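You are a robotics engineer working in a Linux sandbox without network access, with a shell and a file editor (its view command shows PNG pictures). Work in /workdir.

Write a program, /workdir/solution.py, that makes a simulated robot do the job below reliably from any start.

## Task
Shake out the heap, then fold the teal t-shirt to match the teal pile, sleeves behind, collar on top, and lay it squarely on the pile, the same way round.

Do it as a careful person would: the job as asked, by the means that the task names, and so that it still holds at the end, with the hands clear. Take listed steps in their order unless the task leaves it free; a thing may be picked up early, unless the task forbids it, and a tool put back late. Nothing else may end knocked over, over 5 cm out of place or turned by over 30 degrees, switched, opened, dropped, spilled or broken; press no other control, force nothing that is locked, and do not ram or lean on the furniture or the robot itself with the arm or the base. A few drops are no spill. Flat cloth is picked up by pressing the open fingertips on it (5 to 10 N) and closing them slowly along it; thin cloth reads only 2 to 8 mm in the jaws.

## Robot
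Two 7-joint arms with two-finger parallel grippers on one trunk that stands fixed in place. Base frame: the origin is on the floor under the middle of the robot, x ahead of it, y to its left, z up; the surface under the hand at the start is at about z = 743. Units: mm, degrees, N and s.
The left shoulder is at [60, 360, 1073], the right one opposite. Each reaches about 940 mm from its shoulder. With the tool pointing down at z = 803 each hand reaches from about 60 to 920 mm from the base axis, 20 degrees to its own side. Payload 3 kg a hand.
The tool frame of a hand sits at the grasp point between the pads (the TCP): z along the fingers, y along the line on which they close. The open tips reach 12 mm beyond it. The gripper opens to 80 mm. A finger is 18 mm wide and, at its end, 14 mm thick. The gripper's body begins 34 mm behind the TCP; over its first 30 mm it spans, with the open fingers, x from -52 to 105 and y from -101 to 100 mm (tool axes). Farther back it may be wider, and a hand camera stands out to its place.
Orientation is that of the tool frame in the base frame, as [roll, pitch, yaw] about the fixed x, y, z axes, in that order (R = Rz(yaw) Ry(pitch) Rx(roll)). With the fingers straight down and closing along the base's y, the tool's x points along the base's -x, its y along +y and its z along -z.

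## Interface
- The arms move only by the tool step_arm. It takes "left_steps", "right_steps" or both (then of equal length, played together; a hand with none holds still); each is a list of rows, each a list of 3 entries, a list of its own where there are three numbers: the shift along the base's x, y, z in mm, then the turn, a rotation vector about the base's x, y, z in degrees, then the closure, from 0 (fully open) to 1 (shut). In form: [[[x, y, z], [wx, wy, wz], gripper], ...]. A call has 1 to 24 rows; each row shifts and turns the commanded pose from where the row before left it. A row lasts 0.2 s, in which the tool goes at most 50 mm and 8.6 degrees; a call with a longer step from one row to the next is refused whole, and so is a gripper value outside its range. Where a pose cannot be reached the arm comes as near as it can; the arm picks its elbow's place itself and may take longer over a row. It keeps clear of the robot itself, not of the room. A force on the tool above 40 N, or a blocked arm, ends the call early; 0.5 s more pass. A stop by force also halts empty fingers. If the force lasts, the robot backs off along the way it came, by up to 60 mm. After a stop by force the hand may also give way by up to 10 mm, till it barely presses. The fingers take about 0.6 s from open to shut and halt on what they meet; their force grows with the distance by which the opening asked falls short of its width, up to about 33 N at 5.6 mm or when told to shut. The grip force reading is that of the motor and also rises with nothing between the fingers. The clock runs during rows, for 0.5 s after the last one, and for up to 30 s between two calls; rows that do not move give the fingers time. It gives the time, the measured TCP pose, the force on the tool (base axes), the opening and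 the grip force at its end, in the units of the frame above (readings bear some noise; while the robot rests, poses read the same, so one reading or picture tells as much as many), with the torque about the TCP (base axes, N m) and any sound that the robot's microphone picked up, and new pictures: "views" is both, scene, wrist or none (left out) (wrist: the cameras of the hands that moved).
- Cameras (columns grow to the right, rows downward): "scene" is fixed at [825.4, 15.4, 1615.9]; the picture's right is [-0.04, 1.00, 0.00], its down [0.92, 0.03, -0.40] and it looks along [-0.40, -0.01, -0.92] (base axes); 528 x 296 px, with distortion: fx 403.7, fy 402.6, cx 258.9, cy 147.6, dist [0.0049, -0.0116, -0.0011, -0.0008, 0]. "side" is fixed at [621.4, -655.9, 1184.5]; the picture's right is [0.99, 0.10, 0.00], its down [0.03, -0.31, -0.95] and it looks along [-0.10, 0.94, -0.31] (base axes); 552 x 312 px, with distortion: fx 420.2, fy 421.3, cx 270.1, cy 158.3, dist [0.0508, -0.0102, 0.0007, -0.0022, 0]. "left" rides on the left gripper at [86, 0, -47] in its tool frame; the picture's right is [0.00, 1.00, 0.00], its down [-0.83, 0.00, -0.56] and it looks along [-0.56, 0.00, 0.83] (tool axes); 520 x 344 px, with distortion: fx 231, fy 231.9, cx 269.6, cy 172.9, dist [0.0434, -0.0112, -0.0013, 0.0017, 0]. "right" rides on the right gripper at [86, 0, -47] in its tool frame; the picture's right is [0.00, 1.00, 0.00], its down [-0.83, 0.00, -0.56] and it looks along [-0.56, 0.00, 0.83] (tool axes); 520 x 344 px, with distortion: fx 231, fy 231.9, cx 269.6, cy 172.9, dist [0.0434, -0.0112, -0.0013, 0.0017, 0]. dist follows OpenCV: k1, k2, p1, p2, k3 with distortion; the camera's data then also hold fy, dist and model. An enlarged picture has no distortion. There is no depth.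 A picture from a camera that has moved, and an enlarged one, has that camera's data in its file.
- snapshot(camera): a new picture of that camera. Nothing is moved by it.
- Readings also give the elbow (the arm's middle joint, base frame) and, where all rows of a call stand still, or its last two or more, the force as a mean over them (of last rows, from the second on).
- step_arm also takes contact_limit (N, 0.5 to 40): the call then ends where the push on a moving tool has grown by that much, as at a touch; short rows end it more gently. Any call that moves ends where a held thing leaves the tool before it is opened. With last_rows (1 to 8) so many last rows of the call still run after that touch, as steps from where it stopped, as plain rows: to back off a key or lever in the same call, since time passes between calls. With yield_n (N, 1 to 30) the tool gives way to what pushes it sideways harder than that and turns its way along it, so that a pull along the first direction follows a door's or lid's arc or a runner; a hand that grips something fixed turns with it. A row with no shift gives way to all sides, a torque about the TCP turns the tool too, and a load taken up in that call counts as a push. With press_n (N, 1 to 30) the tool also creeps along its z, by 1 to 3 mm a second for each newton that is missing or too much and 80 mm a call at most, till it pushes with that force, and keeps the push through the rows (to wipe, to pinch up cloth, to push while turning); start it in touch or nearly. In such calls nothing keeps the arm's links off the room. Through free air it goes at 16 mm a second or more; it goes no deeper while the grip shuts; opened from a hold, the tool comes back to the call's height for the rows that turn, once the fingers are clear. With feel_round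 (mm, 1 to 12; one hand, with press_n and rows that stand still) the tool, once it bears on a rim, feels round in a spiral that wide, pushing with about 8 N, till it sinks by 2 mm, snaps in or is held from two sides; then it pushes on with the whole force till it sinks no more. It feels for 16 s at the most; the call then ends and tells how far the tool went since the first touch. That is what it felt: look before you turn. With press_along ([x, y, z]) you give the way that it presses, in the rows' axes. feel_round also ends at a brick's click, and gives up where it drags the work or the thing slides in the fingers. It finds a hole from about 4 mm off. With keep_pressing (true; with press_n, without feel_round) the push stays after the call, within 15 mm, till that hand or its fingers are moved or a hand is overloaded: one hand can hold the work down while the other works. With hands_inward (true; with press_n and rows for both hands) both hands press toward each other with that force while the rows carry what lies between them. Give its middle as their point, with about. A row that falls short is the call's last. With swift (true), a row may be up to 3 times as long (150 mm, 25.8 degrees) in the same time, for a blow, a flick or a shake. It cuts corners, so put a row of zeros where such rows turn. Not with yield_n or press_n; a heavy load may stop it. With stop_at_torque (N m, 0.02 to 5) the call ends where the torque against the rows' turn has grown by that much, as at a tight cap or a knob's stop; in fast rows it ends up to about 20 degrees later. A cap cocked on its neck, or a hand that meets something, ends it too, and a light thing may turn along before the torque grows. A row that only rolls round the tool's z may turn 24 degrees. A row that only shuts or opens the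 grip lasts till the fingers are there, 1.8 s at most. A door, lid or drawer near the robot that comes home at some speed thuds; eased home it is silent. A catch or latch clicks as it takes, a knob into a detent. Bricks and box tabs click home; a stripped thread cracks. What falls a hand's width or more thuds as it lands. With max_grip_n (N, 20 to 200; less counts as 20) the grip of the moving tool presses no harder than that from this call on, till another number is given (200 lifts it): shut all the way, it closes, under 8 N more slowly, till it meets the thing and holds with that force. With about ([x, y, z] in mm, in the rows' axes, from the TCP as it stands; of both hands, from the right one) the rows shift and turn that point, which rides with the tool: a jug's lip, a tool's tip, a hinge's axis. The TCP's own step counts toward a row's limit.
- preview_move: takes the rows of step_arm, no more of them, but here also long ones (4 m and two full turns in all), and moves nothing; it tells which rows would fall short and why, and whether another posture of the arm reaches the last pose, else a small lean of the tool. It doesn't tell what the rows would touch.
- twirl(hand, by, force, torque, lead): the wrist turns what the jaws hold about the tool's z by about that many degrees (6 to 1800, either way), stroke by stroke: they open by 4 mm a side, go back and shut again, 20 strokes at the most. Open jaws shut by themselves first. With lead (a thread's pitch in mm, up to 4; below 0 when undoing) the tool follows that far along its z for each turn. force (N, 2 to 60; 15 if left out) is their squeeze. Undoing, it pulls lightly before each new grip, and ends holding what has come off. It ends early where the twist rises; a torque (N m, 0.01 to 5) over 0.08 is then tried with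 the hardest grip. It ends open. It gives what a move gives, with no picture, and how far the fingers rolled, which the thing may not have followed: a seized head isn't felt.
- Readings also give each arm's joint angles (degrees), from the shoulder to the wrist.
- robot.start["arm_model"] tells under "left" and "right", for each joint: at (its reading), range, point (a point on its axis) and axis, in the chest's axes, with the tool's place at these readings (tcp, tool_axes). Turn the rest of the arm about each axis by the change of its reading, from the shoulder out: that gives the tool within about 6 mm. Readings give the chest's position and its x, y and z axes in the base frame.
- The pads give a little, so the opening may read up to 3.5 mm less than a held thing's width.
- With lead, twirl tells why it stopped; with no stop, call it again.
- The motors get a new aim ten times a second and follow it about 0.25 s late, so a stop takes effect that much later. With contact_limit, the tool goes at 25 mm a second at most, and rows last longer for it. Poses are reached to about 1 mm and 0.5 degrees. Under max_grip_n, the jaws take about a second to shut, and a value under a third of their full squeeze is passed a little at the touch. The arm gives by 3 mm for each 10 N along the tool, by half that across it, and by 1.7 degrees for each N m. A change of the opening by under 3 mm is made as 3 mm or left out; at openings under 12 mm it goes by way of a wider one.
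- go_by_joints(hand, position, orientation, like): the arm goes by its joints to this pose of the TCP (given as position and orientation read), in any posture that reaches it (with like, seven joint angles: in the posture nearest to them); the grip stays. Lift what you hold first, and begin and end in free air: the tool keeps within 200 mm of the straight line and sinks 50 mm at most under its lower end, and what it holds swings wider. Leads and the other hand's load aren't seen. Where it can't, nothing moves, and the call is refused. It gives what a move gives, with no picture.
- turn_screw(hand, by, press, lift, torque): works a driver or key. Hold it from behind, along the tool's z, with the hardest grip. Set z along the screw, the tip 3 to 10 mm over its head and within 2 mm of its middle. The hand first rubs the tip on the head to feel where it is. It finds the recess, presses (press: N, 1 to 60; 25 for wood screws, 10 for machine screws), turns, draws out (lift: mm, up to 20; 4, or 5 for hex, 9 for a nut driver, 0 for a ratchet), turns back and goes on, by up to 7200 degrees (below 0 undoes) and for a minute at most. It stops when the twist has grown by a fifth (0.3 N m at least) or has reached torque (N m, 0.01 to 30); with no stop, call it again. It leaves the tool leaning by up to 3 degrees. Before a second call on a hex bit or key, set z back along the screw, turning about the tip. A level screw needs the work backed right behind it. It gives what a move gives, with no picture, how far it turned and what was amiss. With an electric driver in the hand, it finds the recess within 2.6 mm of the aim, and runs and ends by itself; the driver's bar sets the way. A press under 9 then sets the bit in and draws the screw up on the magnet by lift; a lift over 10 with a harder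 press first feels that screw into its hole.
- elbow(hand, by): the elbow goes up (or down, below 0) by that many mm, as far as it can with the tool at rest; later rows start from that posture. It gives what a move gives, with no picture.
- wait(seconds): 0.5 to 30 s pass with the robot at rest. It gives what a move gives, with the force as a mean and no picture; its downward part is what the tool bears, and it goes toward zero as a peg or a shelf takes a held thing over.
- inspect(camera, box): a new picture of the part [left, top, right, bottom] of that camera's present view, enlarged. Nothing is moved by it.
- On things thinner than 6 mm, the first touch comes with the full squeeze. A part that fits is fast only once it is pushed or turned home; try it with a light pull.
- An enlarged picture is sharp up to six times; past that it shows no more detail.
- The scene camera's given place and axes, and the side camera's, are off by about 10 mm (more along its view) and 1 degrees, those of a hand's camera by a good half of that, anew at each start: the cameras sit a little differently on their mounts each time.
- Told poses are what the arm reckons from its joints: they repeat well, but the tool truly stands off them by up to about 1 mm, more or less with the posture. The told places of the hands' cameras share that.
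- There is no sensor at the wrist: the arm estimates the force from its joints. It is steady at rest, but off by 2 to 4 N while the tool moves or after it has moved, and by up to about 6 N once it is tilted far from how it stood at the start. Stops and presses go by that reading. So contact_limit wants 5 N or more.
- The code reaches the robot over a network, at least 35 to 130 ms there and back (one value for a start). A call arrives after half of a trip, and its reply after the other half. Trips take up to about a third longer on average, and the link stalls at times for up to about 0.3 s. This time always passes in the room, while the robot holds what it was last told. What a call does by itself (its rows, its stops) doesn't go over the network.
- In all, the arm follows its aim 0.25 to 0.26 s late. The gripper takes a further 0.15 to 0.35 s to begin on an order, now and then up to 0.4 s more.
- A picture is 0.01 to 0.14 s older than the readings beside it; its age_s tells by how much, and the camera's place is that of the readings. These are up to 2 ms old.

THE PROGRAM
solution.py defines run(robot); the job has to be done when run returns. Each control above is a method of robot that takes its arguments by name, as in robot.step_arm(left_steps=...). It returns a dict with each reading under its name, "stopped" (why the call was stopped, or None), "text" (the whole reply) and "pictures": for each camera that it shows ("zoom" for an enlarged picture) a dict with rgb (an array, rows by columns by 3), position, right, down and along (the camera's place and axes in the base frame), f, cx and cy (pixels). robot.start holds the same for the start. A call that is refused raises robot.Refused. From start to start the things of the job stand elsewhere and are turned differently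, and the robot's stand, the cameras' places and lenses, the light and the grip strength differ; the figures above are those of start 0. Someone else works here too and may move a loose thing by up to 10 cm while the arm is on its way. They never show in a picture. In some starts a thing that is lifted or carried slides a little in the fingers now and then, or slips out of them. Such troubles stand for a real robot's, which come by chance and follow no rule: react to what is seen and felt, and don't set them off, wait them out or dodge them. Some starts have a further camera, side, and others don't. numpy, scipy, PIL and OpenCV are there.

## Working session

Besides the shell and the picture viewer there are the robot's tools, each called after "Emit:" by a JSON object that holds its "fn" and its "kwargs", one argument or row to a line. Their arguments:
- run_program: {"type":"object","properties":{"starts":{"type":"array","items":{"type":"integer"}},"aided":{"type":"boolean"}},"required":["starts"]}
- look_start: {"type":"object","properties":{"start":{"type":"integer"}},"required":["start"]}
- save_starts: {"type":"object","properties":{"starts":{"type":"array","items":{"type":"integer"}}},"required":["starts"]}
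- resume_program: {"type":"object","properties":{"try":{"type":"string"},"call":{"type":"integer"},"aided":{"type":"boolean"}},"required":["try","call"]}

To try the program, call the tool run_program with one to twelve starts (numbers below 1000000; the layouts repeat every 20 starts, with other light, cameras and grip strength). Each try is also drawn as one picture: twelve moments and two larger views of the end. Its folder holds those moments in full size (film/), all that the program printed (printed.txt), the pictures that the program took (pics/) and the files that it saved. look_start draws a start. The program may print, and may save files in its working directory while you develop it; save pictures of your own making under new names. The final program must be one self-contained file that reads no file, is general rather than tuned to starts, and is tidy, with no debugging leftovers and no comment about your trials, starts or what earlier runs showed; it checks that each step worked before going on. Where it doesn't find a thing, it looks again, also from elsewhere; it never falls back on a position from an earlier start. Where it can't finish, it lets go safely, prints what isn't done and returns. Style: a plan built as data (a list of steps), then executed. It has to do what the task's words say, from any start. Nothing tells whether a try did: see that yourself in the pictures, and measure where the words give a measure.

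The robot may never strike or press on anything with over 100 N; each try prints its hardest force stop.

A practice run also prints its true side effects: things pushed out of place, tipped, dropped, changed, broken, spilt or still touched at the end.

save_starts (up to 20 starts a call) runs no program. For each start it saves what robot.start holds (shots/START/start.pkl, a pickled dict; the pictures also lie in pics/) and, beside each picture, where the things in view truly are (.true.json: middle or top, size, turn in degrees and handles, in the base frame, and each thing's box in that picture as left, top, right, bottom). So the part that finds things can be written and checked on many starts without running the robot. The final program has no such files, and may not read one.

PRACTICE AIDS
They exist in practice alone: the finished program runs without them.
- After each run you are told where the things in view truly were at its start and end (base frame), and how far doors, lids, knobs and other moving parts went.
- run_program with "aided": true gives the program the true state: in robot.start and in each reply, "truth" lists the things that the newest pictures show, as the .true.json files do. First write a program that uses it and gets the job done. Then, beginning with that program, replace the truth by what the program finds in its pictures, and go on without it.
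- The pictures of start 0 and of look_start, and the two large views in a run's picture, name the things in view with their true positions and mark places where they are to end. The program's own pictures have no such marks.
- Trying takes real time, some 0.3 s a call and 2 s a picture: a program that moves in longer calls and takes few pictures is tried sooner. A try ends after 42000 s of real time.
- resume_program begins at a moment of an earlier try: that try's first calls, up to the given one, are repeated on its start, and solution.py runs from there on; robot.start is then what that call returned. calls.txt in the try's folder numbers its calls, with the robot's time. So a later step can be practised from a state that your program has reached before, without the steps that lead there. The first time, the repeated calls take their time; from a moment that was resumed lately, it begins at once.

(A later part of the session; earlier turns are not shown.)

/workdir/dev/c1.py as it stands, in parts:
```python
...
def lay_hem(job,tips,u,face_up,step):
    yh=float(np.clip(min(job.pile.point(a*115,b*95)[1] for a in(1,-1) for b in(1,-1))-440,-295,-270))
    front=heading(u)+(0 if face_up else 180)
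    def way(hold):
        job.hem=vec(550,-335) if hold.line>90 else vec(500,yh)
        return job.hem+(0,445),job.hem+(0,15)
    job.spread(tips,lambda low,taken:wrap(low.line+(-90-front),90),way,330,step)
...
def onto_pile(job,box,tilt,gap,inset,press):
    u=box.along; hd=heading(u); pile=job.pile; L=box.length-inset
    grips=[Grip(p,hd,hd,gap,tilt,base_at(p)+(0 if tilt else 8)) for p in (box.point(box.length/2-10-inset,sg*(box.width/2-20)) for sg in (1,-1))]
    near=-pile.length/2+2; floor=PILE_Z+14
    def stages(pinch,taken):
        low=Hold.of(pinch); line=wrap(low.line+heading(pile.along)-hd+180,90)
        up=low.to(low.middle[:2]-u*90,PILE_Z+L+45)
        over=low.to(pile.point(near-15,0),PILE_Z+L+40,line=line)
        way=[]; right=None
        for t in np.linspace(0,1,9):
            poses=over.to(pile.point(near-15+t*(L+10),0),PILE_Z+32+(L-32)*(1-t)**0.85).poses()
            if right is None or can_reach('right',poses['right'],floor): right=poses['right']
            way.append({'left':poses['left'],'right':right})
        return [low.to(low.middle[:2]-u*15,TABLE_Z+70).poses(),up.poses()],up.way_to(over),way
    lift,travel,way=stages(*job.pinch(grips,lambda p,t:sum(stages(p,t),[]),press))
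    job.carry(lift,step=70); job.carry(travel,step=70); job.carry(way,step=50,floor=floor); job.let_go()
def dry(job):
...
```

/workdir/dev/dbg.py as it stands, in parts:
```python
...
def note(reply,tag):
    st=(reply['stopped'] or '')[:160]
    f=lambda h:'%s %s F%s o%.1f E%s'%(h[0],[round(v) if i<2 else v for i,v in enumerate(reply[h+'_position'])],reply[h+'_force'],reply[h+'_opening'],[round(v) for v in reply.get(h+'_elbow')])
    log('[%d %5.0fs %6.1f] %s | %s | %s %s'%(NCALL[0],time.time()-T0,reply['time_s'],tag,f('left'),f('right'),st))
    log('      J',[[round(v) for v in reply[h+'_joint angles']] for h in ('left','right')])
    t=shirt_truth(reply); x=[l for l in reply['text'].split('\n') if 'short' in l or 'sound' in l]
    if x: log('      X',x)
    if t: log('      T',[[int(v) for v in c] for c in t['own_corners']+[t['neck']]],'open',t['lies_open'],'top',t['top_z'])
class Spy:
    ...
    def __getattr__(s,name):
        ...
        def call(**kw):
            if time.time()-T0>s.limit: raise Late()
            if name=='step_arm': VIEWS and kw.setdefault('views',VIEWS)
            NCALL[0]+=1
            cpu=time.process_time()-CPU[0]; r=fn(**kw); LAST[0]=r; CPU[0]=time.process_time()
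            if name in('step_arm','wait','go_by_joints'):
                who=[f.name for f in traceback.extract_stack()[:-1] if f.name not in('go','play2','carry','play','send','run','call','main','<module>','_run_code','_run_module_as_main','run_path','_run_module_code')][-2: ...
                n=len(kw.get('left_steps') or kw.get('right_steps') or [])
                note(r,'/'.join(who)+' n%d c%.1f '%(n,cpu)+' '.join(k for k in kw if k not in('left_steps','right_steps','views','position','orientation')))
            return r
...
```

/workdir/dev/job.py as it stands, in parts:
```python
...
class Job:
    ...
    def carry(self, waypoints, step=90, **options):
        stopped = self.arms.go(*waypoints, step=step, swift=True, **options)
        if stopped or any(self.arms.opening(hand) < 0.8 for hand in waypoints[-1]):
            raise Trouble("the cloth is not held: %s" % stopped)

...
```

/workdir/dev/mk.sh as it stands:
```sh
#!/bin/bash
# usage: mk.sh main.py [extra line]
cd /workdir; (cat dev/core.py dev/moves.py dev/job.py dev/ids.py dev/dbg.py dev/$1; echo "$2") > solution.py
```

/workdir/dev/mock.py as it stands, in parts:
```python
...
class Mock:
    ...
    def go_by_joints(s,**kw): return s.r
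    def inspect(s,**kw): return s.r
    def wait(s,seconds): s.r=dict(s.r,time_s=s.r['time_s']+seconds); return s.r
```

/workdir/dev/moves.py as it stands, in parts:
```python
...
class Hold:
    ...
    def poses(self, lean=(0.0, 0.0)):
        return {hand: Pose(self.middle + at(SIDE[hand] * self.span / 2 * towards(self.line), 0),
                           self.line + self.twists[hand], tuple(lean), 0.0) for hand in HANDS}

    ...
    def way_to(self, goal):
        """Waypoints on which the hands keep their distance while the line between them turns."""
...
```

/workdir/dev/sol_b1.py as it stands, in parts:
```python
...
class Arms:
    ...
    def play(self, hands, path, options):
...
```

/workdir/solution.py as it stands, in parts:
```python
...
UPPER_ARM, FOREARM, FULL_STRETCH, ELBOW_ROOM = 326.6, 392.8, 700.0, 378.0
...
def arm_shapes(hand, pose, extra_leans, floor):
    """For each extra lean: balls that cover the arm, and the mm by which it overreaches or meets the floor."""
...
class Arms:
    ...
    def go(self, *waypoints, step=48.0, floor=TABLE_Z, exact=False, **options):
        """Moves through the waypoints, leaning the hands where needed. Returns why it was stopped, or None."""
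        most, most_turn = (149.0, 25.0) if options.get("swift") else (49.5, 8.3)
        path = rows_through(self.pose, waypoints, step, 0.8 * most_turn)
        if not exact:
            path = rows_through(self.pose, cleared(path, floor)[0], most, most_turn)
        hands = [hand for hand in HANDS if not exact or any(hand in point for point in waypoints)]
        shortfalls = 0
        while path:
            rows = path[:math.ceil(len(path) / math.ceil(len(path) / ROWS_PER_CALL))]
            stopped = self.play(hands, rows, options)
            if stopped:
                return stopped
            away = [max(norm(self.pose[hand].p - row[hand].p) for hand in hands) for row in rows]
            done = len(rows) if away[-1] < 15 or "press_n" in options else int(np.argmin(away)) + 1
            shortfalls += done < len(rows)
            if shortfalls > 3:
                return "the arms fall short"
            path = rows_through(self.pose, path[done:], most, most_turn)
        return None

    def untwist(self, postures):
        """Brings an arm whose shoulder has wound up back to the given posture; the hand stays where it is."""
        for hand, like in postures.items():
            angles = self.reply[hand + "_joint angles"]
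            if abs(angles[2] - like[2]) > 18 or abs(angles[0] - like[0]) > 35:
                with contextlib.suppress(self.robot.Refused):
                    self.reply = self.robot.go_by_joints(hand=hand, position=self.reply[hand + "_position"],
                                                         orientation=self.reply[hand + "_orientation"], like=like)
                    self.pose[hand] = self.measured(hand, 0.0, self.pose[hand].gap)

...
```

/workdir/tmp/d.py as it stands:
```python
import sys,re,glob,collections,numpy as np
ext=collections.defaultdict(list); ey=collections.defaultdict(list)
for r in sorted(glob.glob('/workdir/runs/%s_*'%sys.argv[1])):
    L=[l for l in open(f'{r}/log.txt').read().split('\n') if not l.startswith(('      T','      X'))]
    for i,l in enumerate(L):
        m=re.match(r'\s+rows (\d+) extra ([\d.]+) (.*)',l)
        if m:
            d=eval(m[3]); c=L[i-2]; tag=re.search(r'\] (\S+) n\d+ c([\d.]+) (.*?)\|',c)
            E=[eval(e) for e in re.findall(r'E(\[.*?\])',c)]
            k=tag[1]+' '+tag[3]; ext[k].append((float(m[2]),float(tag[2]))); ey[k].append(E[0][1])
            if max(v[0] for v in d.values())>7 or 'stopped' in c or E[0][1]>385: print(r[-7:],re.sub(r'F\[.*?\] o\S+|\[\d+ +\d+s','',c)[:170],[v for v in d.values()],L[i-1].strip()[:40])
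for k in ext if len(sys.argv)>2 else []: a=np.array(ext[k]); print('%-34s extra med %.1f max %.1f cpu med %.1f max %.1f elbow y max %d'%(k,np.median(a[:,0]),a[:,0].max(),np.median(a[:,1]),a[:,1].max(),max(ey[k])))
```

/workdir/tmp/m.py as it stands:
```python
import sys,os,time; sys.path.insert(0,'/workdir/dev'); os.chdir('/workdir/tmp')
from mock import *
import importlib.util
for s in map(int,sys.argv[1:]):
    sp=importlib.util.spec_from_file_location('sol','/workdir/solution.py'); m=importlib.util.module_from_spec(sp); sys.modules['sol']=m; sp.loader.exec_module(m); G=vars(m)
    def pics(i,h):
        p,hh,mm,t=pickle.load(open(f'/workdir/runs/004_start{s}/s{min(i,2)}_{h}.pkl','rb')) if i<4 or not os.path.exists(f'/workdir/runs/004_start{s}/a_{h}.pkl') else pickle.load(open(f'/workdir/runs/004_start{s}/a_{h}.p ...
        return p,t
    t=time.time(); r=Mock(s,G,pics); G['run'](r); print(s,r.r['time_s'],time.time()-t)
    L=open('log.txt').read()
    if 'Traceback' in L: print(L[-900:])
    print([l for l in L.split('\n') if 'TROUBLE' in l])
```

Emit:
{"fn": "run_program", "kwargs": {
  "starts": [0,1,2,3,4,5,6,8,9,12,13,18],
  "aided": true
}}

```text
start 0: the program ran to its end; ended at 121 s after 71 calls; force stops 0; side effects: none; picture: runs/013_start0/film.png
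truly, at the start (base frame, mm): teal t-shirt middle [673.0, 22.0, 775.0], its own corners (two of the hem, then the upper outer ends) [[594.0, 17.0, 744.0], [666.0, 27.0, 744.0], [722.0, -76.0, 744.0], [618.0, 99.0, 744.0]], the middle of its top edge [757.0, 1.0, 748.0], 20% lying open; folded teal t-shirt middle [617.0, 334.0, 771.0], turned -65.0 degrees; folded teal t-shirt middle [624.0, 340.0, 750.0], turned -68.0 degrees
truly, at the end (base frame, mm): teal t-shirt middle [673.0, 22.0, 775.0], its own corners (two of the hem, then the upper outer ends) [[594.0, 17.0, 744.0], [666.0, 27.0, 744.0], [722.0, -76.0, 744.0], [618.0, 99.0, 744.0]], the middle of its top edge [757.0, 1.0, 748.0], 20% lying open; folded teal t-shirt middle [617.0, 334.0, 771.0], turned -65.0 degrees; folded teal t-shirt middle [624.0, 340.0, 750.0], turned -68.0 degrees
error

start 1: the program ran to its end; ended at 121 s after 71 calls; force stops 0; side effects: none; picture: runs/013_start1/film.png
truly, at the start (base frame, mm): teal t-shirt middle [673.0, -27.0, 775.0], its own corners (two of the hem, then the upper outer ends) [[594.0, -32.0, 744.0], [666.0, -23.0, 744.0], [722.0, -126.0, 744.0], [618.0, 49.0, 744.0]], the middle of its top edge [757.0, -49.0, 748.0], 20% lying open; folded teal t-shirt middle [609.0, 280.0, 771.0], turned -95.0 degrees; folded teal t-shirt middle [619.0, 278.0, 750.0], turned -98.0 degrees; wicker basket middle [945.0, 343.0, 785.0], turned -90.0 degrees; gift tray middle [592.0, -577.0, 755.0], turned -90.0 degrees
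truly, at the end (base frame, mm): teal t-shirt middle [673.0, -27.0, 775.0], its own corners (two of the hem, then the upper outer ends) [[594.0, -32.0, 744.0], [666.0, -23.0, 744.0], [722.0, -126.0, 744.0], [618.0, 49.0, 744.0]], the middle of its top edge [757.0, -49.0, 748.0], 20% lying open; folded teal t-shirt middle [609.0, 280.0, 771.0], turned -95.0 degrees; folded teal t-shirt middle [619.0, 278.0, 750.0], turned -98.0 degrees
error

start 2: the program ran to its end; ended at 125 s after 71 calls; force stops 0; side effects: none; picture: runs/013_start2/film.png
truly, at the start (base frame, mm): teal t-shirt middle [671.0, -50.0, 778.0], its own corners (two of the hem, then the upper outer ends) [[663.0, -93.0, 744.0], [643.0, -43.0, 745.0], [660.0, 66.0, 744.0], [728.0, -89.0, 744.0]], the middle of its top edge [671.0, -20.0, 800.0], 18% lying open; folded teal t-shirt middle [647.0, 292.0, 771.0], turned -66.0 degrees; folded teal t-shirt middle [654.0, 298.0, 750.0], turned -68.0 degrees
truly, at the end (base frame, mm): teal t-shirt middle [671.0, -50.0, 778.0], its own corners (two of the hem, then the upper outer ends) [[663.0, -93.0, 744.0], [643.0, -43.0, 745.0], [660.0, 66.0, 744.0], [728.0, -89.0, 744.0]], the middle of its top edge [671.0, -20.0, 800.0], 18% lying open; folded teal t-shirt middle [647.0, 292.0, 771.0], turned -66.0 degrees; folded teal t-shirt middle [654.0, 298.0, 750.0], turned -68.0 degrees
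error

start 3: the program ran to its end; ended at 126 s after 71 calls; force stops 0; side effects: none; picture: runs/013_start3/film.png
truly, at the start (base frame, mm): teal t-shirt middle [673.0, -28.0, 775.0], its own corners (two of the hem, then the upper outer ends) [[594.0, -33.0, 744.0], [666.0, -23.0, 744.0], [722.0, -126.0, 744.0], [618.0, 49.0, 744.0]], the middle of its top edge [757.0, -49.0, 748.0], 20% lying open; folded teal t-shirt middle [591.0, 284.0, 771.0], turned -99.0 degrees; folded teal t-shirt middle [601.0, 281.0, 750.0], turned -101.0 degrees
truly, at the end (base frame, mm): teal t-shirt middle [673.0, -28.0, 775.0], its own corners (two of the hem, then the upper outer ends) [[594.0, -33.0, 744.0], [666.0, -23.0, 744.0], [722.0, -126.0, 744.0], [618.0, 49.0, 744.0]], the middle of its top edge [757.0, -49.0, 748.0], 20% lying open; folded teal t-shirt middle [591.0, 284.0, 771.0], turned -99.0 degrees; folded teal t-shirt middle [601.0, 281.0, 750.0], turned -101.0 degrees
error

start 4: the program ran to its end; ended at 120 s after 71 calls; force stops 0; side effects: none; picture: runs/013_start4/film.png
truly, at the start (base frame, mm): teal t-shirt middle [667.0, -46.0, 775.0], its own corners (two of the hem, then the upper outer ends) [[746.0, -41.0, 744.0], [674.0, -51.0, 744.0], [618.0, 52.0, 744.0], [722.0, -123.0, 744.0]], the middle of its top edge [583.0, -24.0, 748.0], 20% lying open; folded teal t-shirt middle [643.0, 288.0, 771.0], turned -90.0 degrees; folded teal t-shirt middle [653.0, 291.0, 750.0], turned -93.0 degrees; gift tray middle [592.0, -577.0, 755.0], turned -90.0 degrees
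truly, at the end (base frame, mm): teal t-shirt middle [667.0, -46.0, 775.0], its own corners (two of the hem, then the upper outer ends) [[746.0, -41.0, 744.0], [674.0, -51.0, 744.0], [618.0, 52.0, 744.0], [722.0, -123.0, 744.0]], the middle of its top edge [583.0, -24.0, 748.0], 20% lying open; folded teal t-shirt middle [643.0, 288.0, 771.0], turned -90.0 degrees; folded teal t-shirt middle [653.0, 291.0, 750.0], turned -93.0 degrees
error

start 5: the program ran to its end; ended at 116 s after 71 calls; force stops 0; side effects: none; picture: runs/013_start5/film.png
truly, at the start (base frame, mm): teal t-shirt middle [669.0, -23.0, 778.0], its own corners (two of the hem, then the upper outer ends) [[677.0, 20.0, 744.0], [697.0, -30.0, 745.0], [680.0, -139.0, 744.0], [612.0, 16.0, 744.0]], the middle of its top edge [669.0, -53.0, 800.0], 18% lying open; folded teal t-shirt middle [659.0, 283.0, 771.0], turned -93.0 degrees; folded teal t-shirt middle [669.0, 283.0, 750.0], turned -96.0 degrees
truly, at the end (base frame, mm): teal t-shirt middle [669.0, -23.0, 778.0], its own corners (two of the hem, then the upper outer ends) [[677.0, 20.0, 744.0], [697.0, -30.0, 745.0], [680.0, -139.0, 744.0], [612.0, 16.0, 744.0]], the middle of its top edge [669.0, -53.0, 800.0], 18% lying open; folded teal t-shirt middle [659.0, 283.0, 771.0], turned -93.0 degrees; folded teal t-shirt middle [669.0, 283.0, 750.0], turned -96.0 degrees
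error

start 6: the program ran to its end; ended at 132 s after 71 calls; force stops 1, the hardest at 40 N; side effects: none; picture: runs/013_start6/film.png
truly, at the start (base frame, mm): teal t-shirt middle [673.0, -28.0, 775.0], its own corners (two of the hem, then the upper outer ends) [[594.0, -33.0, 744.0], [666.0, -23.0, 744.0], [722.0, -126.0, 744.0], [618.0, 49.0, 744.0]], the middle of its top edge [757.0, -49.0, 748.0], 20% lying open; folded teal t-shirt middle [620.0, 288.0, 771.0], turned -103.0 degrees; folded teal t-shirt middle [629.0, 286.0, 750.0], turned -105.0 degrees
truly, at the end (base frame, mm): teal t-shirt middle [673.0, -28.0, 775.0], its own corners (two of the hem, then the upper outer ends) [[594.0, -33.0, 744.0], [666.0, -23.0, 744.0], [722.0, -126.0, 744.0], [618.0, 49.0, 744.0]], the middle of its top edge [757.0, -49.0, 748.0], 20% lying open; folded teal t-shirt middle [620.0, 288.0, 771.0], turned -103.0 degrees; folded teal t-shirt middle [629.0, 286.0, 750.0], turned -105.0 degrees
error

start 8: the program ran to its end; ended at 110 s after 71 calls; force stops 1, the hardest at 40 N; side effects: none; picture: runs/013_start8/film.png
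truly, at the start (base frame, mm): teal t-shirt middle [667.0, -46.0, 775.0], its own corners (two of the hem, then the upper outer ends) [[746.0, -41.0, 744.0], [674.0, -51.0, 744.0], [618.0, 52.0, 744.0], [722.0, -123.0, 744.0]], the middle of its top edge [583.0, -24.0, 748.0], 20% lying open; folded teal t-shirt middle [618.0, 276.0, 771.0], turned -69.0 degrees; folded teal t-shirt middle [626.0, 285.0, 750.0], turned -71.0 degrees
truly, at the end (base frame, mm): teal t-shirt middle [667.0, -46.0, 775.0], its own corners (two of the hem, then the upper outer ends) [[746.0, -41.0, 744.0], [674.0, -51.0, 744.0], [618.0, 52.0, 744.0], [722.0, -123.0, 744.0]], the middle of its top edge [583.0, -24.0, 748.0], 20% lying open; folded teal t-shirt middle [618.0, 276.0, 771.0], turned -69.0 degrees; folded teal t-shirt middle [626.0, 285.0, 750.0], turned -71.0 degrees
error

start 9: the program ran to its end; ended at 121 s after 71 calls; force stops 0; side effects: none; picture: runs/013_start9/film.png
truly, at the start (base frame, mm): teal t-shirt middle [667.0, 4.0, 775.0], its own corners (two of the hem, then the upper outer ends) [[746.0, 9.0, 744.0], [674.0, -1.0, 744.0], [618.0, 102.0, 744.0], [722.0, -73.0, 744.0]], the middle of its top edge [583.0, 26.0, 748.0], 20% lying open; folded teal t-shirt middle [655.0, 375.0, 771.0], turned -96.0 degrees; folded teal t-shirt middle [665.0, 372.0, 750.0], turned -99.0 degrees; gift tray middle [592.0, -527.0, 755.0], turned -90.0 degrees
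truly, at the end (base frame, mm): teal t-shirt middle [667.0, 4.0, 775.0], its own corners (two of the hem, then the upper outer ends) [[746.0, 9.0, 744.0], [674.0, -1.0, 744.0], [618.0, 102.0, 744.0], [722.0, -73.0, 744.0]], the middle of its top edge [583.0, 26.0, 748.0], 20% lying open; folded teal t-shirt middle [655.0, 375.0, 771.0], turned -96.0 degrees; folded teal t-shirt middle [665.0, 372.0, 750.0], turned -99.0 degrees
error

start 12: the program ran to its end; ended at 117 s after 71 calls; force stops 1, the hardest at 40 N; side effects: none; picture: runs/013_start12/film.png
truly, at the start (base frame, mm): teal t-shirt middle [669.0, -24.0, 778.0], its own corners (two of the hem, then the upper outer ends) [[677.0, 20.0, 744.0], [697.0, -30.0, 745.0], [680.0, -139.0, 744.0], [612.0, 15.0, 744.0]], the middle of its top edge [669.0, -53.0, 800.0], 18% lying open; folded teal t-shirt middle [597.0, 290.0, 771.0], turned -116.0 degrees; folded teal t-shirt middle [606.0, 294.0, 750.0], turned -119.0 degrees
truly, at the end (base frame, mm): teal t-shirt middle [669.0, -24.0, 778.0], its own corners (two of the hem, then the upper outer ends) [[677.0, 20.0, 744.0], [697.0, -30.0, 745.0], [680.0, -139.0, 744.0], [612.0, 15.0, 744.0]], the middle of its top edge [669.0, -53.0, 800.0], 18% lying open; folded teal t-shirt middle [597.0, 290.0, 771.0], turned -116.0 degrees; folded teal t-shirt middle [606.0, 294.0, 750.0], turned -119.0 degrees
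error

start 13: the program ran to its end; ended at 130 s after 77 calls; force stops 0; side effects: none; picture: runs/013_start13/film.png
truly, at the start (base frame, mm): teal t-shirt middle [671.0, 0.0, 778.0], its own corners (two of the hem, then the upper outer ends) [[663.0, -43.0, 744.0], [643.0, 7.0, 745.0], [660.0, 116.0, 744.0], [728.0, -39.0, 744.0]], the middle of its top edge [671.0, 30.0, 800.0], 18% lying open; folded teal t-shirt middle [613.0, 334.0, 771.0], turned -110.0 degrees; folded teal t-shirt middle [622.0, 337.0, 750.0], turned -113.0 degrees; gift tray middle [592.0, -527.0, 755.0], turned -90.0 degrees
truly, at the end (base frame, mm): teal t-shirt middle [671.0, 0.0, 778.0], its own corners (two of the hem, then the upper outer ends) [[663.0, -43.0, 744.0], [643.0, 7.0, 745.0], [660.0, 116.0, 744.0], [728.0, -39.0, 744.0]], the middle of its top edge [671.0, 30.0, 800.0], 18% lying open; folded teal t-shirt middle [613.0, 334.0, 771.0], turned -110.0 degrees; folded teal t-shirt middle [622.0, 337.0, 750.0], turned -113.0 degrees; wicker basket middle [945.0, 393.0, 785.0], turned -90.0 degrees; gift tray middle [592.0, -527.0, 755.0], turned -90.0 degrees

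start 18: the program ran to its end; ended at 120 s after 71 calls; force stops 1, the hardest at 40 N; side effects: none; picture: runs/013_start18/film.png
truly, at the start (base frame, mm): teal t-shirt middle [671.0, -50.0, 778.0], its own corners (two of the hem, then the upper outer ends) [[663.0, -93.0, 744.0], [643.0, -43.0, 745.0], [660.0, 66.0, 744.0], [728.0, -89.0, 744.0]], the middle of its top edge [671.0, -20.0, 800.0], 18% lying open; folded teal t-shirt middle [590.0, 361.0, 771.0], turned -86.0 degrees; folded teal t-shirt middle [602.0, 368.0, 750.0], turned -88.0 degrees
truly, at the end (base frame, mm): teal t-shirt middle [671.0, -50.0, 778.0], its own corners (two of the hem, then the upper outer ends) [[663.0, -93.0, 744.0], [643.0, -43.0, 745.0], [660.0, 66.0, 744.0], [728.0, -89.0, 744.0]], the middle of its top edge [671.0, -20.0, 800.0], 18% lying open; folded teal t-shirt middle [590.0, 361.0, 771.0], turned -86.0 degrees; folded teal t-shirt middle [602.0, 368.0, 750.0], turned -88.0 degrees
error
```

```bash
cd /workdir; python3 tmp/d.py 013 | cut -c1-300; grep -h -E "TROUBLE|Trouble:|Error|  X " runs/013_*/log.txt | cut -c1-300; python3 tmp/sw.py 013 1 | cut -c1-170
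```

```text
_start0   120.7] dry/onto_pile n11 c0.2 swift | l [520, 222, 1057.3]  E[130, 478, 1369] | r [483, 83, 1059.4]  E[182, -273, 1363] stopped in row 10 (left hand): the arm was block [(137, -65, [16.0, 0.0]), (140, 115, [0.0, 0.0])] J [[-93, 27, 114, 131, -28, 63, -68], [2
_start1   121.5] dry/onto_pile n10 c0.3 swift | l [557, 201, 1058.3]  E[150, 425, 1380] | r [462, 88, 1059.8]  E[179, -305, 1372] stopped in row 8 (left hand): the arm was blocke [(181, -96, [8.0, 0.0]), (133, 84, [0.0, 0.0])] J [[-82, 18, 104, 124, -20, 61, -97], [-
start12    49.9] lay_hem/spread n12 c0.4 swift | l [659, 161, 1184.2]  E[201, 387, 1366] | r [341, 161, 1186.0]  E[3, -276, 1383]  [(2, -180, [0.0, 24.0]), (1, 0, [0.0, -32.0])] J [[-40, 15, 59, 94, 11, 71, -166], [-10
start12   117.2] dry/onto_pile n8 c0.3 swift | l [559, 141, 1059.5]  E[172, 428, 1372] | r [428, 75, 1061.1]  E[123, -295, 1387] stopped in row 5 (left hand): the force on the to [(273, -116, [0.0, 0.0]), (204, 64, [0.0, -8.0])] J [[-70, 21, 96, 123, -16, 56, -116], [2
start13   123.7] dry/onto_pile n9 c0.3 swift | l [718, 378, 854.9]  E[306, 394, 1285] | r [665, 240, 854.7]  E[328, -180, 1123]  [(1, -111, [0.0, 0.0]), (2, 249, [-8.0, -24.0])] J [[-11, 35, 11, 102, -9, 43, -107], [26
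start13   125.6] onto_pile/let_go n4 c0.0  | l [718, 379, 979.2]  E[262, 387, 1328] | r [666, 240, 979.7]  E[318, -190, 1179]  [(1, -111, [-0.0, 0.0]), (1, 249, [-8.0, -24.0])] J [[-13, 24, 13, 100, -6, 57, -109], [25
start18   120.4] dry/onto_pile n10 c0.2 swift | l [543, 142, 1061.6]  E[173, 431, 1371] | r [426, 54, 1061.8]  E[109, -302, 1391] stopped in row 6 (left hand): the force on the t [(302, -85, [8.0, 8.0]), (233, 95, [0.0, 0.0])] J [[-70, 22, 100, 123, -25, 63, -99], [1
_start2   124.8] dry/onto_pile n9 c0.1 swift | l [545, 186, 1057.5]  E[147, 426, 1381] | r [496, 52, 1059.7]  E[168, -279, 1370] stopped in row 8 (left hand): the arm was blocked [(132, -66, [0.0, 0.0]), (140, 114, [0.0, 0.0])] J [[-83, 18, 107, 126, -20, 61, -75], [2
_start3   125.9] dry/onto_pile n10 c0.3 swift | l [561, 166, 1061.7]  E[173, 428, 1372] | r [452, 72, 1062.7]  E[152, -304, 1382] stopped in row 7 (left hand): the arm was blocke [(229, -99, [8.0, 0.0]), (161, 81, [0.0, -8.0])] J [[-69, 21, 96, 121, -24, 63, -100], [-
_start4   120.4] dry/onto_pile n10 c0.2 swift | l [556, 196, 1059.1]  E[153, 426, 1379] | r [468, 79, 1062.6]  E[161, -287, 1375] stopped in row 8 (left hand): the arm was blocke [(172, -90, [0.0, 0.0]), (147, 90, [0.0, 0.0])] J [[-80, 18, 103, 124, -20, 61, -93], [1
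_start5   115.7] dry/onto_pile n10 c0.1 swift | l [576, 236, 1059.3]  E[151, 422, 1380] | r [502, 111, 1061.7]  E[237, -286, 1338] stopped in row 9 (left hand): the arm was block [(133, -92, [0.0, 0.0]), (107, 87, [0.0, 0.0])] J [[-82, 16, 99, 122, -18, 61, -93], [3,
_start6   131.8] dry/onto_pile n8 c0.2 swift | l [556, 167, 1060.5]  E[166, 428, 1374] | r [442, 76, 1061.9]  E[142, -300, 1383] stopped in row 6 (left hand): the force on the to [(225, -103, [0.0, 0.0]), (172, 77, [0.0, 0.0])] J [[-73, 20, 99, 122, -23, 62, -102], [-
_start8   110.0] dry/onto_pile n9 c0.2 swift | l [531, 165, 1053.4]  E[149, 430, 1379] | r [488, 67, 1058.7]  E[174, -277, 1368] stopped in row 8 (left hand): the force on the to [(149, -69, [8.0, -8.0]), (101, 111, [0.0, -8.0])] J [[-82, 20, 109, 127, -21, 61, -77], [2
_start9   120.7] dry/onto_pile n10 c0.2 swift | l [576, 289, 1060.9]  E[145, 472, 1368] | r [494, 174, 1059.9]  E[257, -265, 1316] stopped in row 9 (left hand): the arm was block [(181, -96, [0.0, 0.0]), (146, 84, [-8.0, -16.0])] J [[-88, 24, 102, 124, -27, 64, -97], [8
<run_path>.Trouble: the cloth is not held: stopped in row 10 (left hand): the arm was blocked (forearm on something outside); the commanded pose is now the measured one
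<run_path>.Trouble: the cloth is not held: stopped in row 8 (left hand): the arm was blocked (forearm on something outside); the commanded pose is now the measured one
<run_path>.Trouble: the cloth is not held: stopped in row 5 (left hand): the force on the tool passed its limit at 40 N (the readings are from after the stop); the commanded pose is now the measured one
<run_path>.Trouble: the cloth is not held: stopped in row 6 (left hand): the force on the tool passed its limit at 40 N (the readings are from after the stop); the commanded pose is now the measured one
<run_path>.Trouble: the cloth is not held: stopped in row 8 (left hand): the arm was blocked (forearm on something outside); the commanded pose is now the measured one
<run_path>.Trouble: the cloth is not held: stopped in row 7 (left hand): the arm was blocked; the commanded pose is now the measured one
<run_path>.Trouble: the cloth is not held: stopped in row 8 (left hand): the arm was blocked (forearm on something outside); the commanded pose is now the measured one
<run_path>.Trouble: the cloth is not held: stopped in row 9 (left hand): the arm was blocked (forearm on something outside); the commanded pose is now the measured one
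<run_path>.Trouble: the cloth is not held: stopped in row 6 (left hand): the force on the tool passed its limit at 40 N (the readings are from after the stop); the commanded pose is now the measured one
<run_path>.Trouble: the cloth is not held: stopped in row 8 (left hand): the force on the tool passed its limit at 40 N (the readings are from after the stop); the commanded pose is now the measured one
<run_path>.Trouble: the cloth is not held: stopped in row 9 (left hand): the arm was blocked; the commanded pose is now the measured one
t1 survey/views_from    n 2 [3 1] planar [329 311] true [329 311] [[585, 150, 1191], [589, -289, 1190]] [[12, 15, 9], [4, 9, 3]]
t1 survey/views_from    n 5 [1 1] planar [294 299] true [294 299] [[599, 309, 1060], [598, -282, 1057]] [[6, 4, 8], [8, 5, 9]]
t1 survey/views_from    n 4 [-2 -2] planar [296 297] true [296 297] [[519, 195, 1022], [519, -195, 1022]] [[10, -13, 10], [11, -13, 9]]
t1 dry/views_from       n 3 [7 1] planar [206 201] true [206 201] [[567, 60, 1165], [567, -235, 1177]] [[15, 26, 15], [7, 12, 5]]
t1 dry/views_from       n 2 [7 2] planar [219 186] true [219 186] [[698, 58, 1121], [697, -240, 1114]] [[18, 38, 11], [7, 31, 4]]
t1 spread/pinch         n 9 [ 1 10] planar [223 160] true [227 160] [[568, 8, 966], [685, -252, 953]] [[31, 18, 4], [-12, 24, 24]]
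t1 spread/pinch         n 3 [ 1 11] planar [229 173] true [230 173] [[570, 17, 888], [691, -246, 892]] [[31, 25, 3], [-10, 30, 22]]
t1 spread/pinch         n 3 [ 1 11] planar [229 173] true [230 173] [[570, 17, 888], [691, -246, 892]] [[31, 25, 3], [-10, 30, 22]]
t1 lay_hem/spread       n13 [ 10 -25] planar [ 52 168] true [ 58 175] [[707, -68, 1197], [435, -70, 1199]] [[19, 32, 17], [-11, -30, 39]]
t1 spread/stretch       n 4 [ 12 -28] planar [ 69 201] true [ 73 205] [[736, -68, 1205], [407, -73, 1196]] [[21, 42, 16], [-8, -35, 37]]
t1 lay_hem/spread       n12 [  3 -10] planar [ 51 177] true [ 54 182] [[659, 170, 1190], [347, 169, 1184]] [[-6, 8, 16], [-5, -10, 58]]
t1 lay_hem/spread       n 8 [  9 -19] planar [100 154] true [103 159] [[648, -259, 902], [347, -253, 894]] [[40, 60, 11], [-14, -27, 44]]
t1 spread/let_go        n 4 [ 10 -30] planar [ 85 160] true [ 88 162] [[648, -256, 1017], [351, -256, 1023]] [[40, 53, 12], [-13, -49, 33]]
t1 dry/views_from       n 4 [ 8 12] planar [225 200] true [225 200] [[570, 60, 1176], [570, -241, 1169]] [[14, 25, 16], [-23, 16, 40]]
t1 views_from/untwist   n 0 [8 1] planar [214 200] true [214 200] [[571, 61, 1173], [567, -236, 1177]] [[14, 26, 16], [6, 12, 6]]
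t1 dry/views_from       n 2 [8 3] planar [221 199] true [221 199] [[701, 64, 1122], [701, -242, 1121]] [[17, 38, 12], [6, 31, 5]]
t1 spread/pinch         n 6 [11  0] planar [227 163] true [227 163] [[569, 19, 959], [690, -251, 963]] [[5, 21, 31], [9, 22, 1]]
t1 spread/pinch         n 3 [13  0] planar [229 164] true [229 164] [[575, 19, 892], [686, -251, 887]] [[7, 28, 28], [9, 28, 1]]
t1 spread/pinch         n 3 [13  0] planar [229 164] true [229 164] [[575, 19, 892], [686, -251, 887]] [[7, 28, 28], [9, 28, 1]]
t1 lay_hem/spread       n 9 [1 7] planar [128  34] true [133  38] [[438, -66, 1195], [700, -67, 1200]] [[16, 2, 33], [9, 30, 13]]
t1 spread/stretch       n 4 [-2 10] planar [162  18] true [166  22] [[409, -66, 1204], [733, -66, 1197]] [[16, -3, 34], [11, 44, 13]]
t1 lay_hem/spread       n11 [-9  7] planar [110  35] true [116  37] [[389, 109, 1180], [710, 109, 1182]] [[12, -17, 25], [26, 33, 12]]
t1 lay_hem/spread       n 8 [16  2] planar [110  23] true [113  26] [[404, -318, 899], [706, -309, 900]] [[43, 44, 24], [-1, 32, 4]]
t1 spread/let_go        n 4 [16  2] planar [79 -5] true [82 -2] [[402, -319, 1017], [703, -319, 1019]] [[41, 35, 28], [-2, 24, 4]]
t1 dry/views_from       n 5 [15  2] planar [216 196] true [216 196] [[569, 60, 1171], [568, -236, 1171]] [[5, 28, 30], [5, 12, 7]]
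t1 views_from/untwist   n 0 [6 2] planar [216 202] true [216 202] [[574, 65, 1169], [568, -236, 1171]] [[16, 26, 13], [5, 12, 7]]
t1 fold_side/pinch      n 5 [-3 -4] planar [239 172] true [239 172] [[320, -24, 958], [410, -317, 956]] [[27, -5, 29], [-2, -24, 10]]
t1 fold_side/pinch      n 3 [ 3 -2] planar [247 176] true [247 176] [[322, -24, 885], [417, -317, 888]] [[27, 6, 28], [-3, -11, 11]]
t1 fold_side/pinch      n 3 [ 3 -2] planar [247 176] true [247 176] [[322, -24, 885], [417, -317, 888]] [[27, 6, 28], [-3, -11, 11]]
t1 dry/fold_side        n 7 [11  1] planar [216 220] true [216 220] [[584, -27, 905], [498, -318, 900]] [[19, 35, 19], [-5, 4, 10]]
t1 fold_side/let_go     n 4 [10 -2] planar [207 216] true [207 216] [[579, -27, 1016], [495, -316, 1023]] [[18, 28, 21], [-5, -9, 10]]
t1 dry/views_from       n 5 [4 3] planar [206 190] true [206 190] [[567, 52, 1167], [569, -239, 1170]] [[20, 26, 9], [0, 13, 13]]
t1 fold_side/pinch      n 5 [18  0] planar [236 248] true [236 248] [[774, -29, 958], [690, -316, 960]] [[14, 57, 21], [4, 21, 0]]
t1 fold_side/pinch      n 3 [17  0] planar [237 254] true [237 254] [[780, -24, 889], [689, -316, 891]] [[14, 61, 20], [4, 27, 0]]
t1 fold_side/pinch      n 3 [17  0] planar [240 250] true [240 250] [[780, -24, 889], [690, -316, 882]] [[14, 61, 20], [4, 28, 0]]
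t1 dry/fold_side        n 7 [4 0] planar [246 173] true [246 173] [[515, -29, 896], [607, -312, 899]] [[28, 20, 13], [6, 12, -1]]
t1 fold_side/let_go     n 4 [2 0] planar [244 178] true [244 178] [[515, -23, 1023], [606, -314, 1024]] [[25, 7, 17], [6, -2, -1]]
t1 dry/views_from       n 5 [3 1] planar [229 201] true [229 201] [[575, 67, 1176], [571, -243, 1168]] [[20, 25, 7], [8, 13, 3]]
t1 fold_hem/pinch       n 5 [-5  0] planar [78 28] true [78 28] [[481, -318, 963], [629, -320, 963]] [[69, 46, -7], [-1, 22, 0]]
t1 fold_hem/pinch       n 4 [0 0] planar [50  5] true [50  5] [[475, -324, 890], [627, -321, 893]] [[64, 61, 0], [2, 27, -1]]
t1 fold_hem/pinch       n 3 [0 0] planar [50  5] true [50  5] [[475, -324, 890], [627, -321, 893]] [[64, 61, 0], [2, 27, -1]]
t1 dry/fold_hem         n13 [3 3] planar [113  43] true [116  45] [[472, -10, 907], [627, -1, 913]] [[28, 12, 16], [32, 48, 4]]
t1 fold_hem/let_go      n 4 [-1  3] planar [106  33] true [107  35] [[470, -5, 1027], [629, -9, 1042]] [[28, -5, 14], [32, 44, 4]]
t1 dry/views_from       n 3 [4 1] planar [220 200] true [220 200] [[572, 61, 1167], [571, -243, 1168]] [[19, 26, 9], [8, 13, 3]]
t1 onto_pile/pinch      n10 [22  2] planar [ 78 147] true [111 170] [[633, 9, 966], [473, -2, 953]] [[0, 41, 34], [28, 6, 17]]
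t1 onto_pile/pinch      n 3 [23  5] planar [ 37 104] true [ 66 128] [[629, 3, 900], [474, 8, 893]] [[1, 46, 33], [29, 17, 18]]
t1 onto_pile/pinch      n 3 [23  5] planar [ 33 102] true [ 65 127] [[629, 3, 900], [477, 10, 902]] [[1, 46, 33], [29, 16, 18]]
t1 dry/onto_pile        n 5 [ 30 -12] planar [ 41 107] true [ 41 111] [[622, -87, 1067], [475, -81, 1065]] [[1, 38, 50], [-16, -16, 44]]
t1 dry/onto_pile        n10 [19 11] planar [ 65 135] true [ 65 135] [[560, 201, 1062], [458, 89, 1060]] [[-82, 18, 104], [-7, 12, 57]]
```

```bash
cd /workdir; python3 - <<'E'
p='dev/core.py'; s=open(p).read()
s=s.replace('''            stopped = self.play(hands, rows, options)
''','''            if not exact:
                self.tuck_elbow(rows)
            stopped = self.play(hands, rows, options)
''')
s=s.replace('''    def untwist(''','''    def tuck_elbow(self, rows):
        """Raises the left elbow if it sticks out so far that these rows would take it to the panelling."""
        upright = [arm_shapes("left", row["left"], np.zeros((1, 2)), 0)[0][0, -2, 1] for row in [self.pose] + rows]
        sticking_out = self.reply["left_elbow"][1] - upright[0]
        if sticking_out > 18 and max(upright) + 1.3 * sticking_out > ELBOW_ROOM:
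            with contextlib.suppress(self.robot.Refused):
                self.reply = self.robot.elbow(hand="left", by=80)

    def untwist(''')
open(p,'w').write(s)
p='dev/dbg.py'; s=open(p).read()
s=s.replace("'wait','go_by_joints')","'wait','go_by_joints','elbow')")
s=s.replace("if 'short' in l or 'sound' in l]","if 'short' in l or 'sound' in l or 'could' in l]")
open(p,'w').write(s)
p='dev/c1.py'; s=open(p).read()
s=s.replace("up.poses()],up.way_to(over),way","up.poses()]+up.way_to(replace(up,line=line)),[over.poses()],way")
s=s.replace("-440,-295,-270))","-440,-295,-280))")
s=s.replace("job.carry(travel,step=70)","job.carry(travel,step=80)")
open(p,'w').write(s)
p='dev/mock.py'; s=open(p).read()
s=s.replace("    def inspect(","    def elbow(s,**kw): return s.r\n    def inspect(")
open(p,'w').write(s)
E
dev/mk.sh c1.py "DRY=True; VIEWS=None"; python3 tmp/m.py 4
```

```text
4 85.95000000000003 6.208572864532471
[]
```

Emit:
{"fn": "run_program", "kwargs": {
  "starts": [0,1,2,3,8,12],
  "aided": true
}}

```text
start 0: the program ran to its end; ended at 126 s after 75 calls; force stops 0; side effects: none; picture: runs/014_start0/film.png
truly, at the start (base frame, mm): teal t-shirt middle [673.0, 22.0, 775.0], its own corners (two of the hem, then the upper outer ends) [[594.0, 17.0, 744.0], [666.0, 27.0, 744.0], [722.0, -76.0, 744.0], [618.0, 99.0, 744.0]], the middle of its top edge [757.0, 1.0, 748.0], 20% lying open; folded teal t-shirt middle [617.0, 334.0, 771.0], turned -65.0 degrees; folded teal t-shirt middle [624.0, 340.0, 750.0], turned -68.0 degrees
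truly, at the end (base frame, mm): teal t-shirt middle [673.0, 22.0, 775.0], its own corners (two of the hem, then the upper outer ends) [[594.0, 17.0, 744.0], [666.0, 27.0, 744.0], [722.0, -76.0, 744.0], [618.0, 99.0, 744.0]], the middle of its top edge [757.0, 1.0, 748.0], 20% lying open; folded teal t-shirt middle [617.0, 334.0, 771.0], turned -65.0 degrees; folded teal t-shirt middle [624.0, 340.0, 750.0], turned -68.0 degrees
error

start 1: the program ran to its end; ended at 125 s after 72 calls; force stops 1, the hardest at 40 N; side effects: none; picture: runs/014_start1/film.png
truly, at the start (base frame, mm): teal t-shirt middle [673.0, -27.0, 775.0], its own corners (two of the hem, then the upper outer ends) [[594.0, -32.0, 744.0], [666.0, -23.0, 744.0], [722.0, -126.0, 744.0], [618.0, 49.0, 744.0]], the middle of its top edge [757.0, -49.0, 748.0], 20% lying open; folded teal t-shirt middle [609.0, 280.0, 771.0], turned -95.0 degrees; folded teal t-shirt middle [619.0, 278.0, 750.0], turned -98.0 degrees; wicker basket middle [945.0, 343.0, 785.0], turned -90.0 degrees; gift tray middle [592.0, -577.0, 755.0], turned -90.0 degrees
truly, at the end (base frame, mm): teal t-shirt middle [673.0, -27.0, 775.0], its own corners (two of the hem, then the upper outer ends) [[594.0, -32.0, 744.0], [666.0, -23.0, 744.0], [722.0, -126.0, 744.0], [618.0, 49.0, 744.0]], the middle of its top edge [757.0, -49.0, 748.0], 20% lying open; folded teal t-shirt middle [609.0, 280.0, 771.0], turned -95.0 degrees; folded teal t-shirt middle [619.0, 278.0, 750.0], turned -98.0 degrees
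error

start 2: the program ran to its end; ended at 132 s after 74 calls; force stops 0; side effects: none; picture: runs/014_start2/film.png
truly, at the start (base frame, mm): teal t-shirt middle [671.0, -50.0, 778.0], its own corners (two of the hem, then the upper outer ends) [[663.0, -93.0, 744.0], [643.0, -43.0, 745.0], [660.0, 66.0, 744.0], [728.0, -89.0, 744.0]], the middle of its top edge [671.0, -20.0, 800.0], 18% lying open; folded teal t-shirt middle [647.0, 292.0, 771.0], turned -66.0 degrees; folded teal t-shirt middle [654.0, 298.0, 750.0], turned -68.0 degrees
truly, at the end (base frame, mm): teal t-shirt middle [671.0, -50.0, 778.0], its own corners (two of the hem, then the upper outer ends) [[663.0, -93.0, 744.0], [643.0, -43.0, 745.0], [660.0, 66.0, 744.0], [728.0, -89.0, 744.0]], the middle of its top edge [671.0, -20.0, 800.0], 18% lying open; folded teal t-shirt middle [647.0, 292.0, 771.0], turned -66.0 degrees; folded teal t-shirt middle [654.0, 298.0, 750.0], turned -68.0 degrees
error

start 3: the program ran to its end; ended at 122 s after 72 calls; force stops 1, the hardest at 40 N; side effects: pressed on side panelling with the arm or base; picture: runs/014_start3/film.png
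truly, at the start (base frame, mm): teal t-shirt middle [673.0, -28.0, 775.0], its own corners (two of the hem, then the upper outer ends) [[594.0, -33.0, 744.0], [666.0, -23.0, 744.0], [722.0, -126.0, 744.0], [618.0, 49.0, 744.0]], the middle of its top edge [757.0, -49.0, 748.0], 20% lying open; folded teal t-shirt middle [591.0, 284.0, 771.0], turned -99.0 degrees; folded teal t-shirt middle [601.0, 281.0, 750.0], turned -101.0 degrees
truly, at the end (base frame, mm): teal t-shirt middle [673.0, -28.0, 775.0], its own corners (two of the hem, then the upper outer ends) [[594.0, -33.0, 744.0], [666.0, -23.0, 744.0], [722.0, -126.0, 744.0], [618.0, 49.0, 744.0]], the middle of its top edge [757.0, -49.0, 748.0], 20% lying open; folded teal t-shirt middle [591.0, 284.0, 771.0], turned -99.0 degrees; folded teal t-shirt middle [601.0, 281.0, 750.0], turned -101.0 degrees
error

start 8: the program ran to its end; ended at 119 s after 74 calls; force stops 0; side effects: none; picture: runs/014_start8/film.png
truly, at the start (base frame, mm): teal t-shirt middle [667.0, -46.0, 775.0], its own corners (two of the hem, then the upper outer ends) [[746.0, -41.0, 744.0], [674.0, -51.0, 744.0], [618.0, 52.0, 744.0], [722.0, -123.0, 744.0]], the middle of its top edge [583.0, -24.0, 748.0], 20% lying open; folded teal t-shirt middle [618.0, 276.0, 771.0], turned -69.0 degrees; folded teal t-shirt middle [626.0, 285.0, 750.0], turned -71.0 degrees
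truly, at the end (base frame, mm): teal t-shirt middle [667.0, -46.0, 775.0], its own corners (two of the hem, then the upper outer ends) [[746.0, -41.0, 744.0], [674.0, -51.0, 744.0], [618.0, 52.0, 744.0], [722.0, -123.0, 744.0]], the middle of its top edge [583.0, -24.0, 748.0], 20% lying open; folded teal t-shirt middle [618.0, 276.0, 771.0], turned -69.0 degrees; folded teal t-shirt middle [626.0, 285.0, 750.0], turned -71.0 degrees
error

start 12: the program ran to its end; ended at 127 s after 73 calls; force stops 1, the hardest at 40 N; side effects: none; picture: runs/014_start12/film.png
truly, at the start (base frame, mm): teal t-shirt middle [669.0, -24.0, 778.0], its own corners (two of the hem, then the upper outer ends) [[677.0, 20.0, 744.0], [697.0, -30.0, 745.0], [680.0, -139.0, 744.0], [612.0, 15.0, 744.0]], the middle of its top edge [669.0, -53.0, 800.0], 18% lying open; folded teal t-shirt middle [597.0, 290.0, 771.0], turned -116.0 degrees; folded teal t-shirt middle [606.0, 294.0, 750.0], turned -119.0 degrees
truly, at the end (base frame, mm): teal t-shirt middle [669.0, -24.0, 778.0], its own corners (two of the hem, then the upper outer ends) [[677.0, 20.0, 744.0], [697.0, -30.0, 745.0], [680.0, -139.0, 744.0], [612.0, 15.0, 744.0]], the middle of its top edge [669.0, -53.0, 800.0], 18% lying open; folded teal t-shirt middle [597.0, 290.0, 771.0], turned -116.0 degrees; folded teal t-shirt middle [606.0, 294.0, 750.0], turned -119.0 degrees
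error
```

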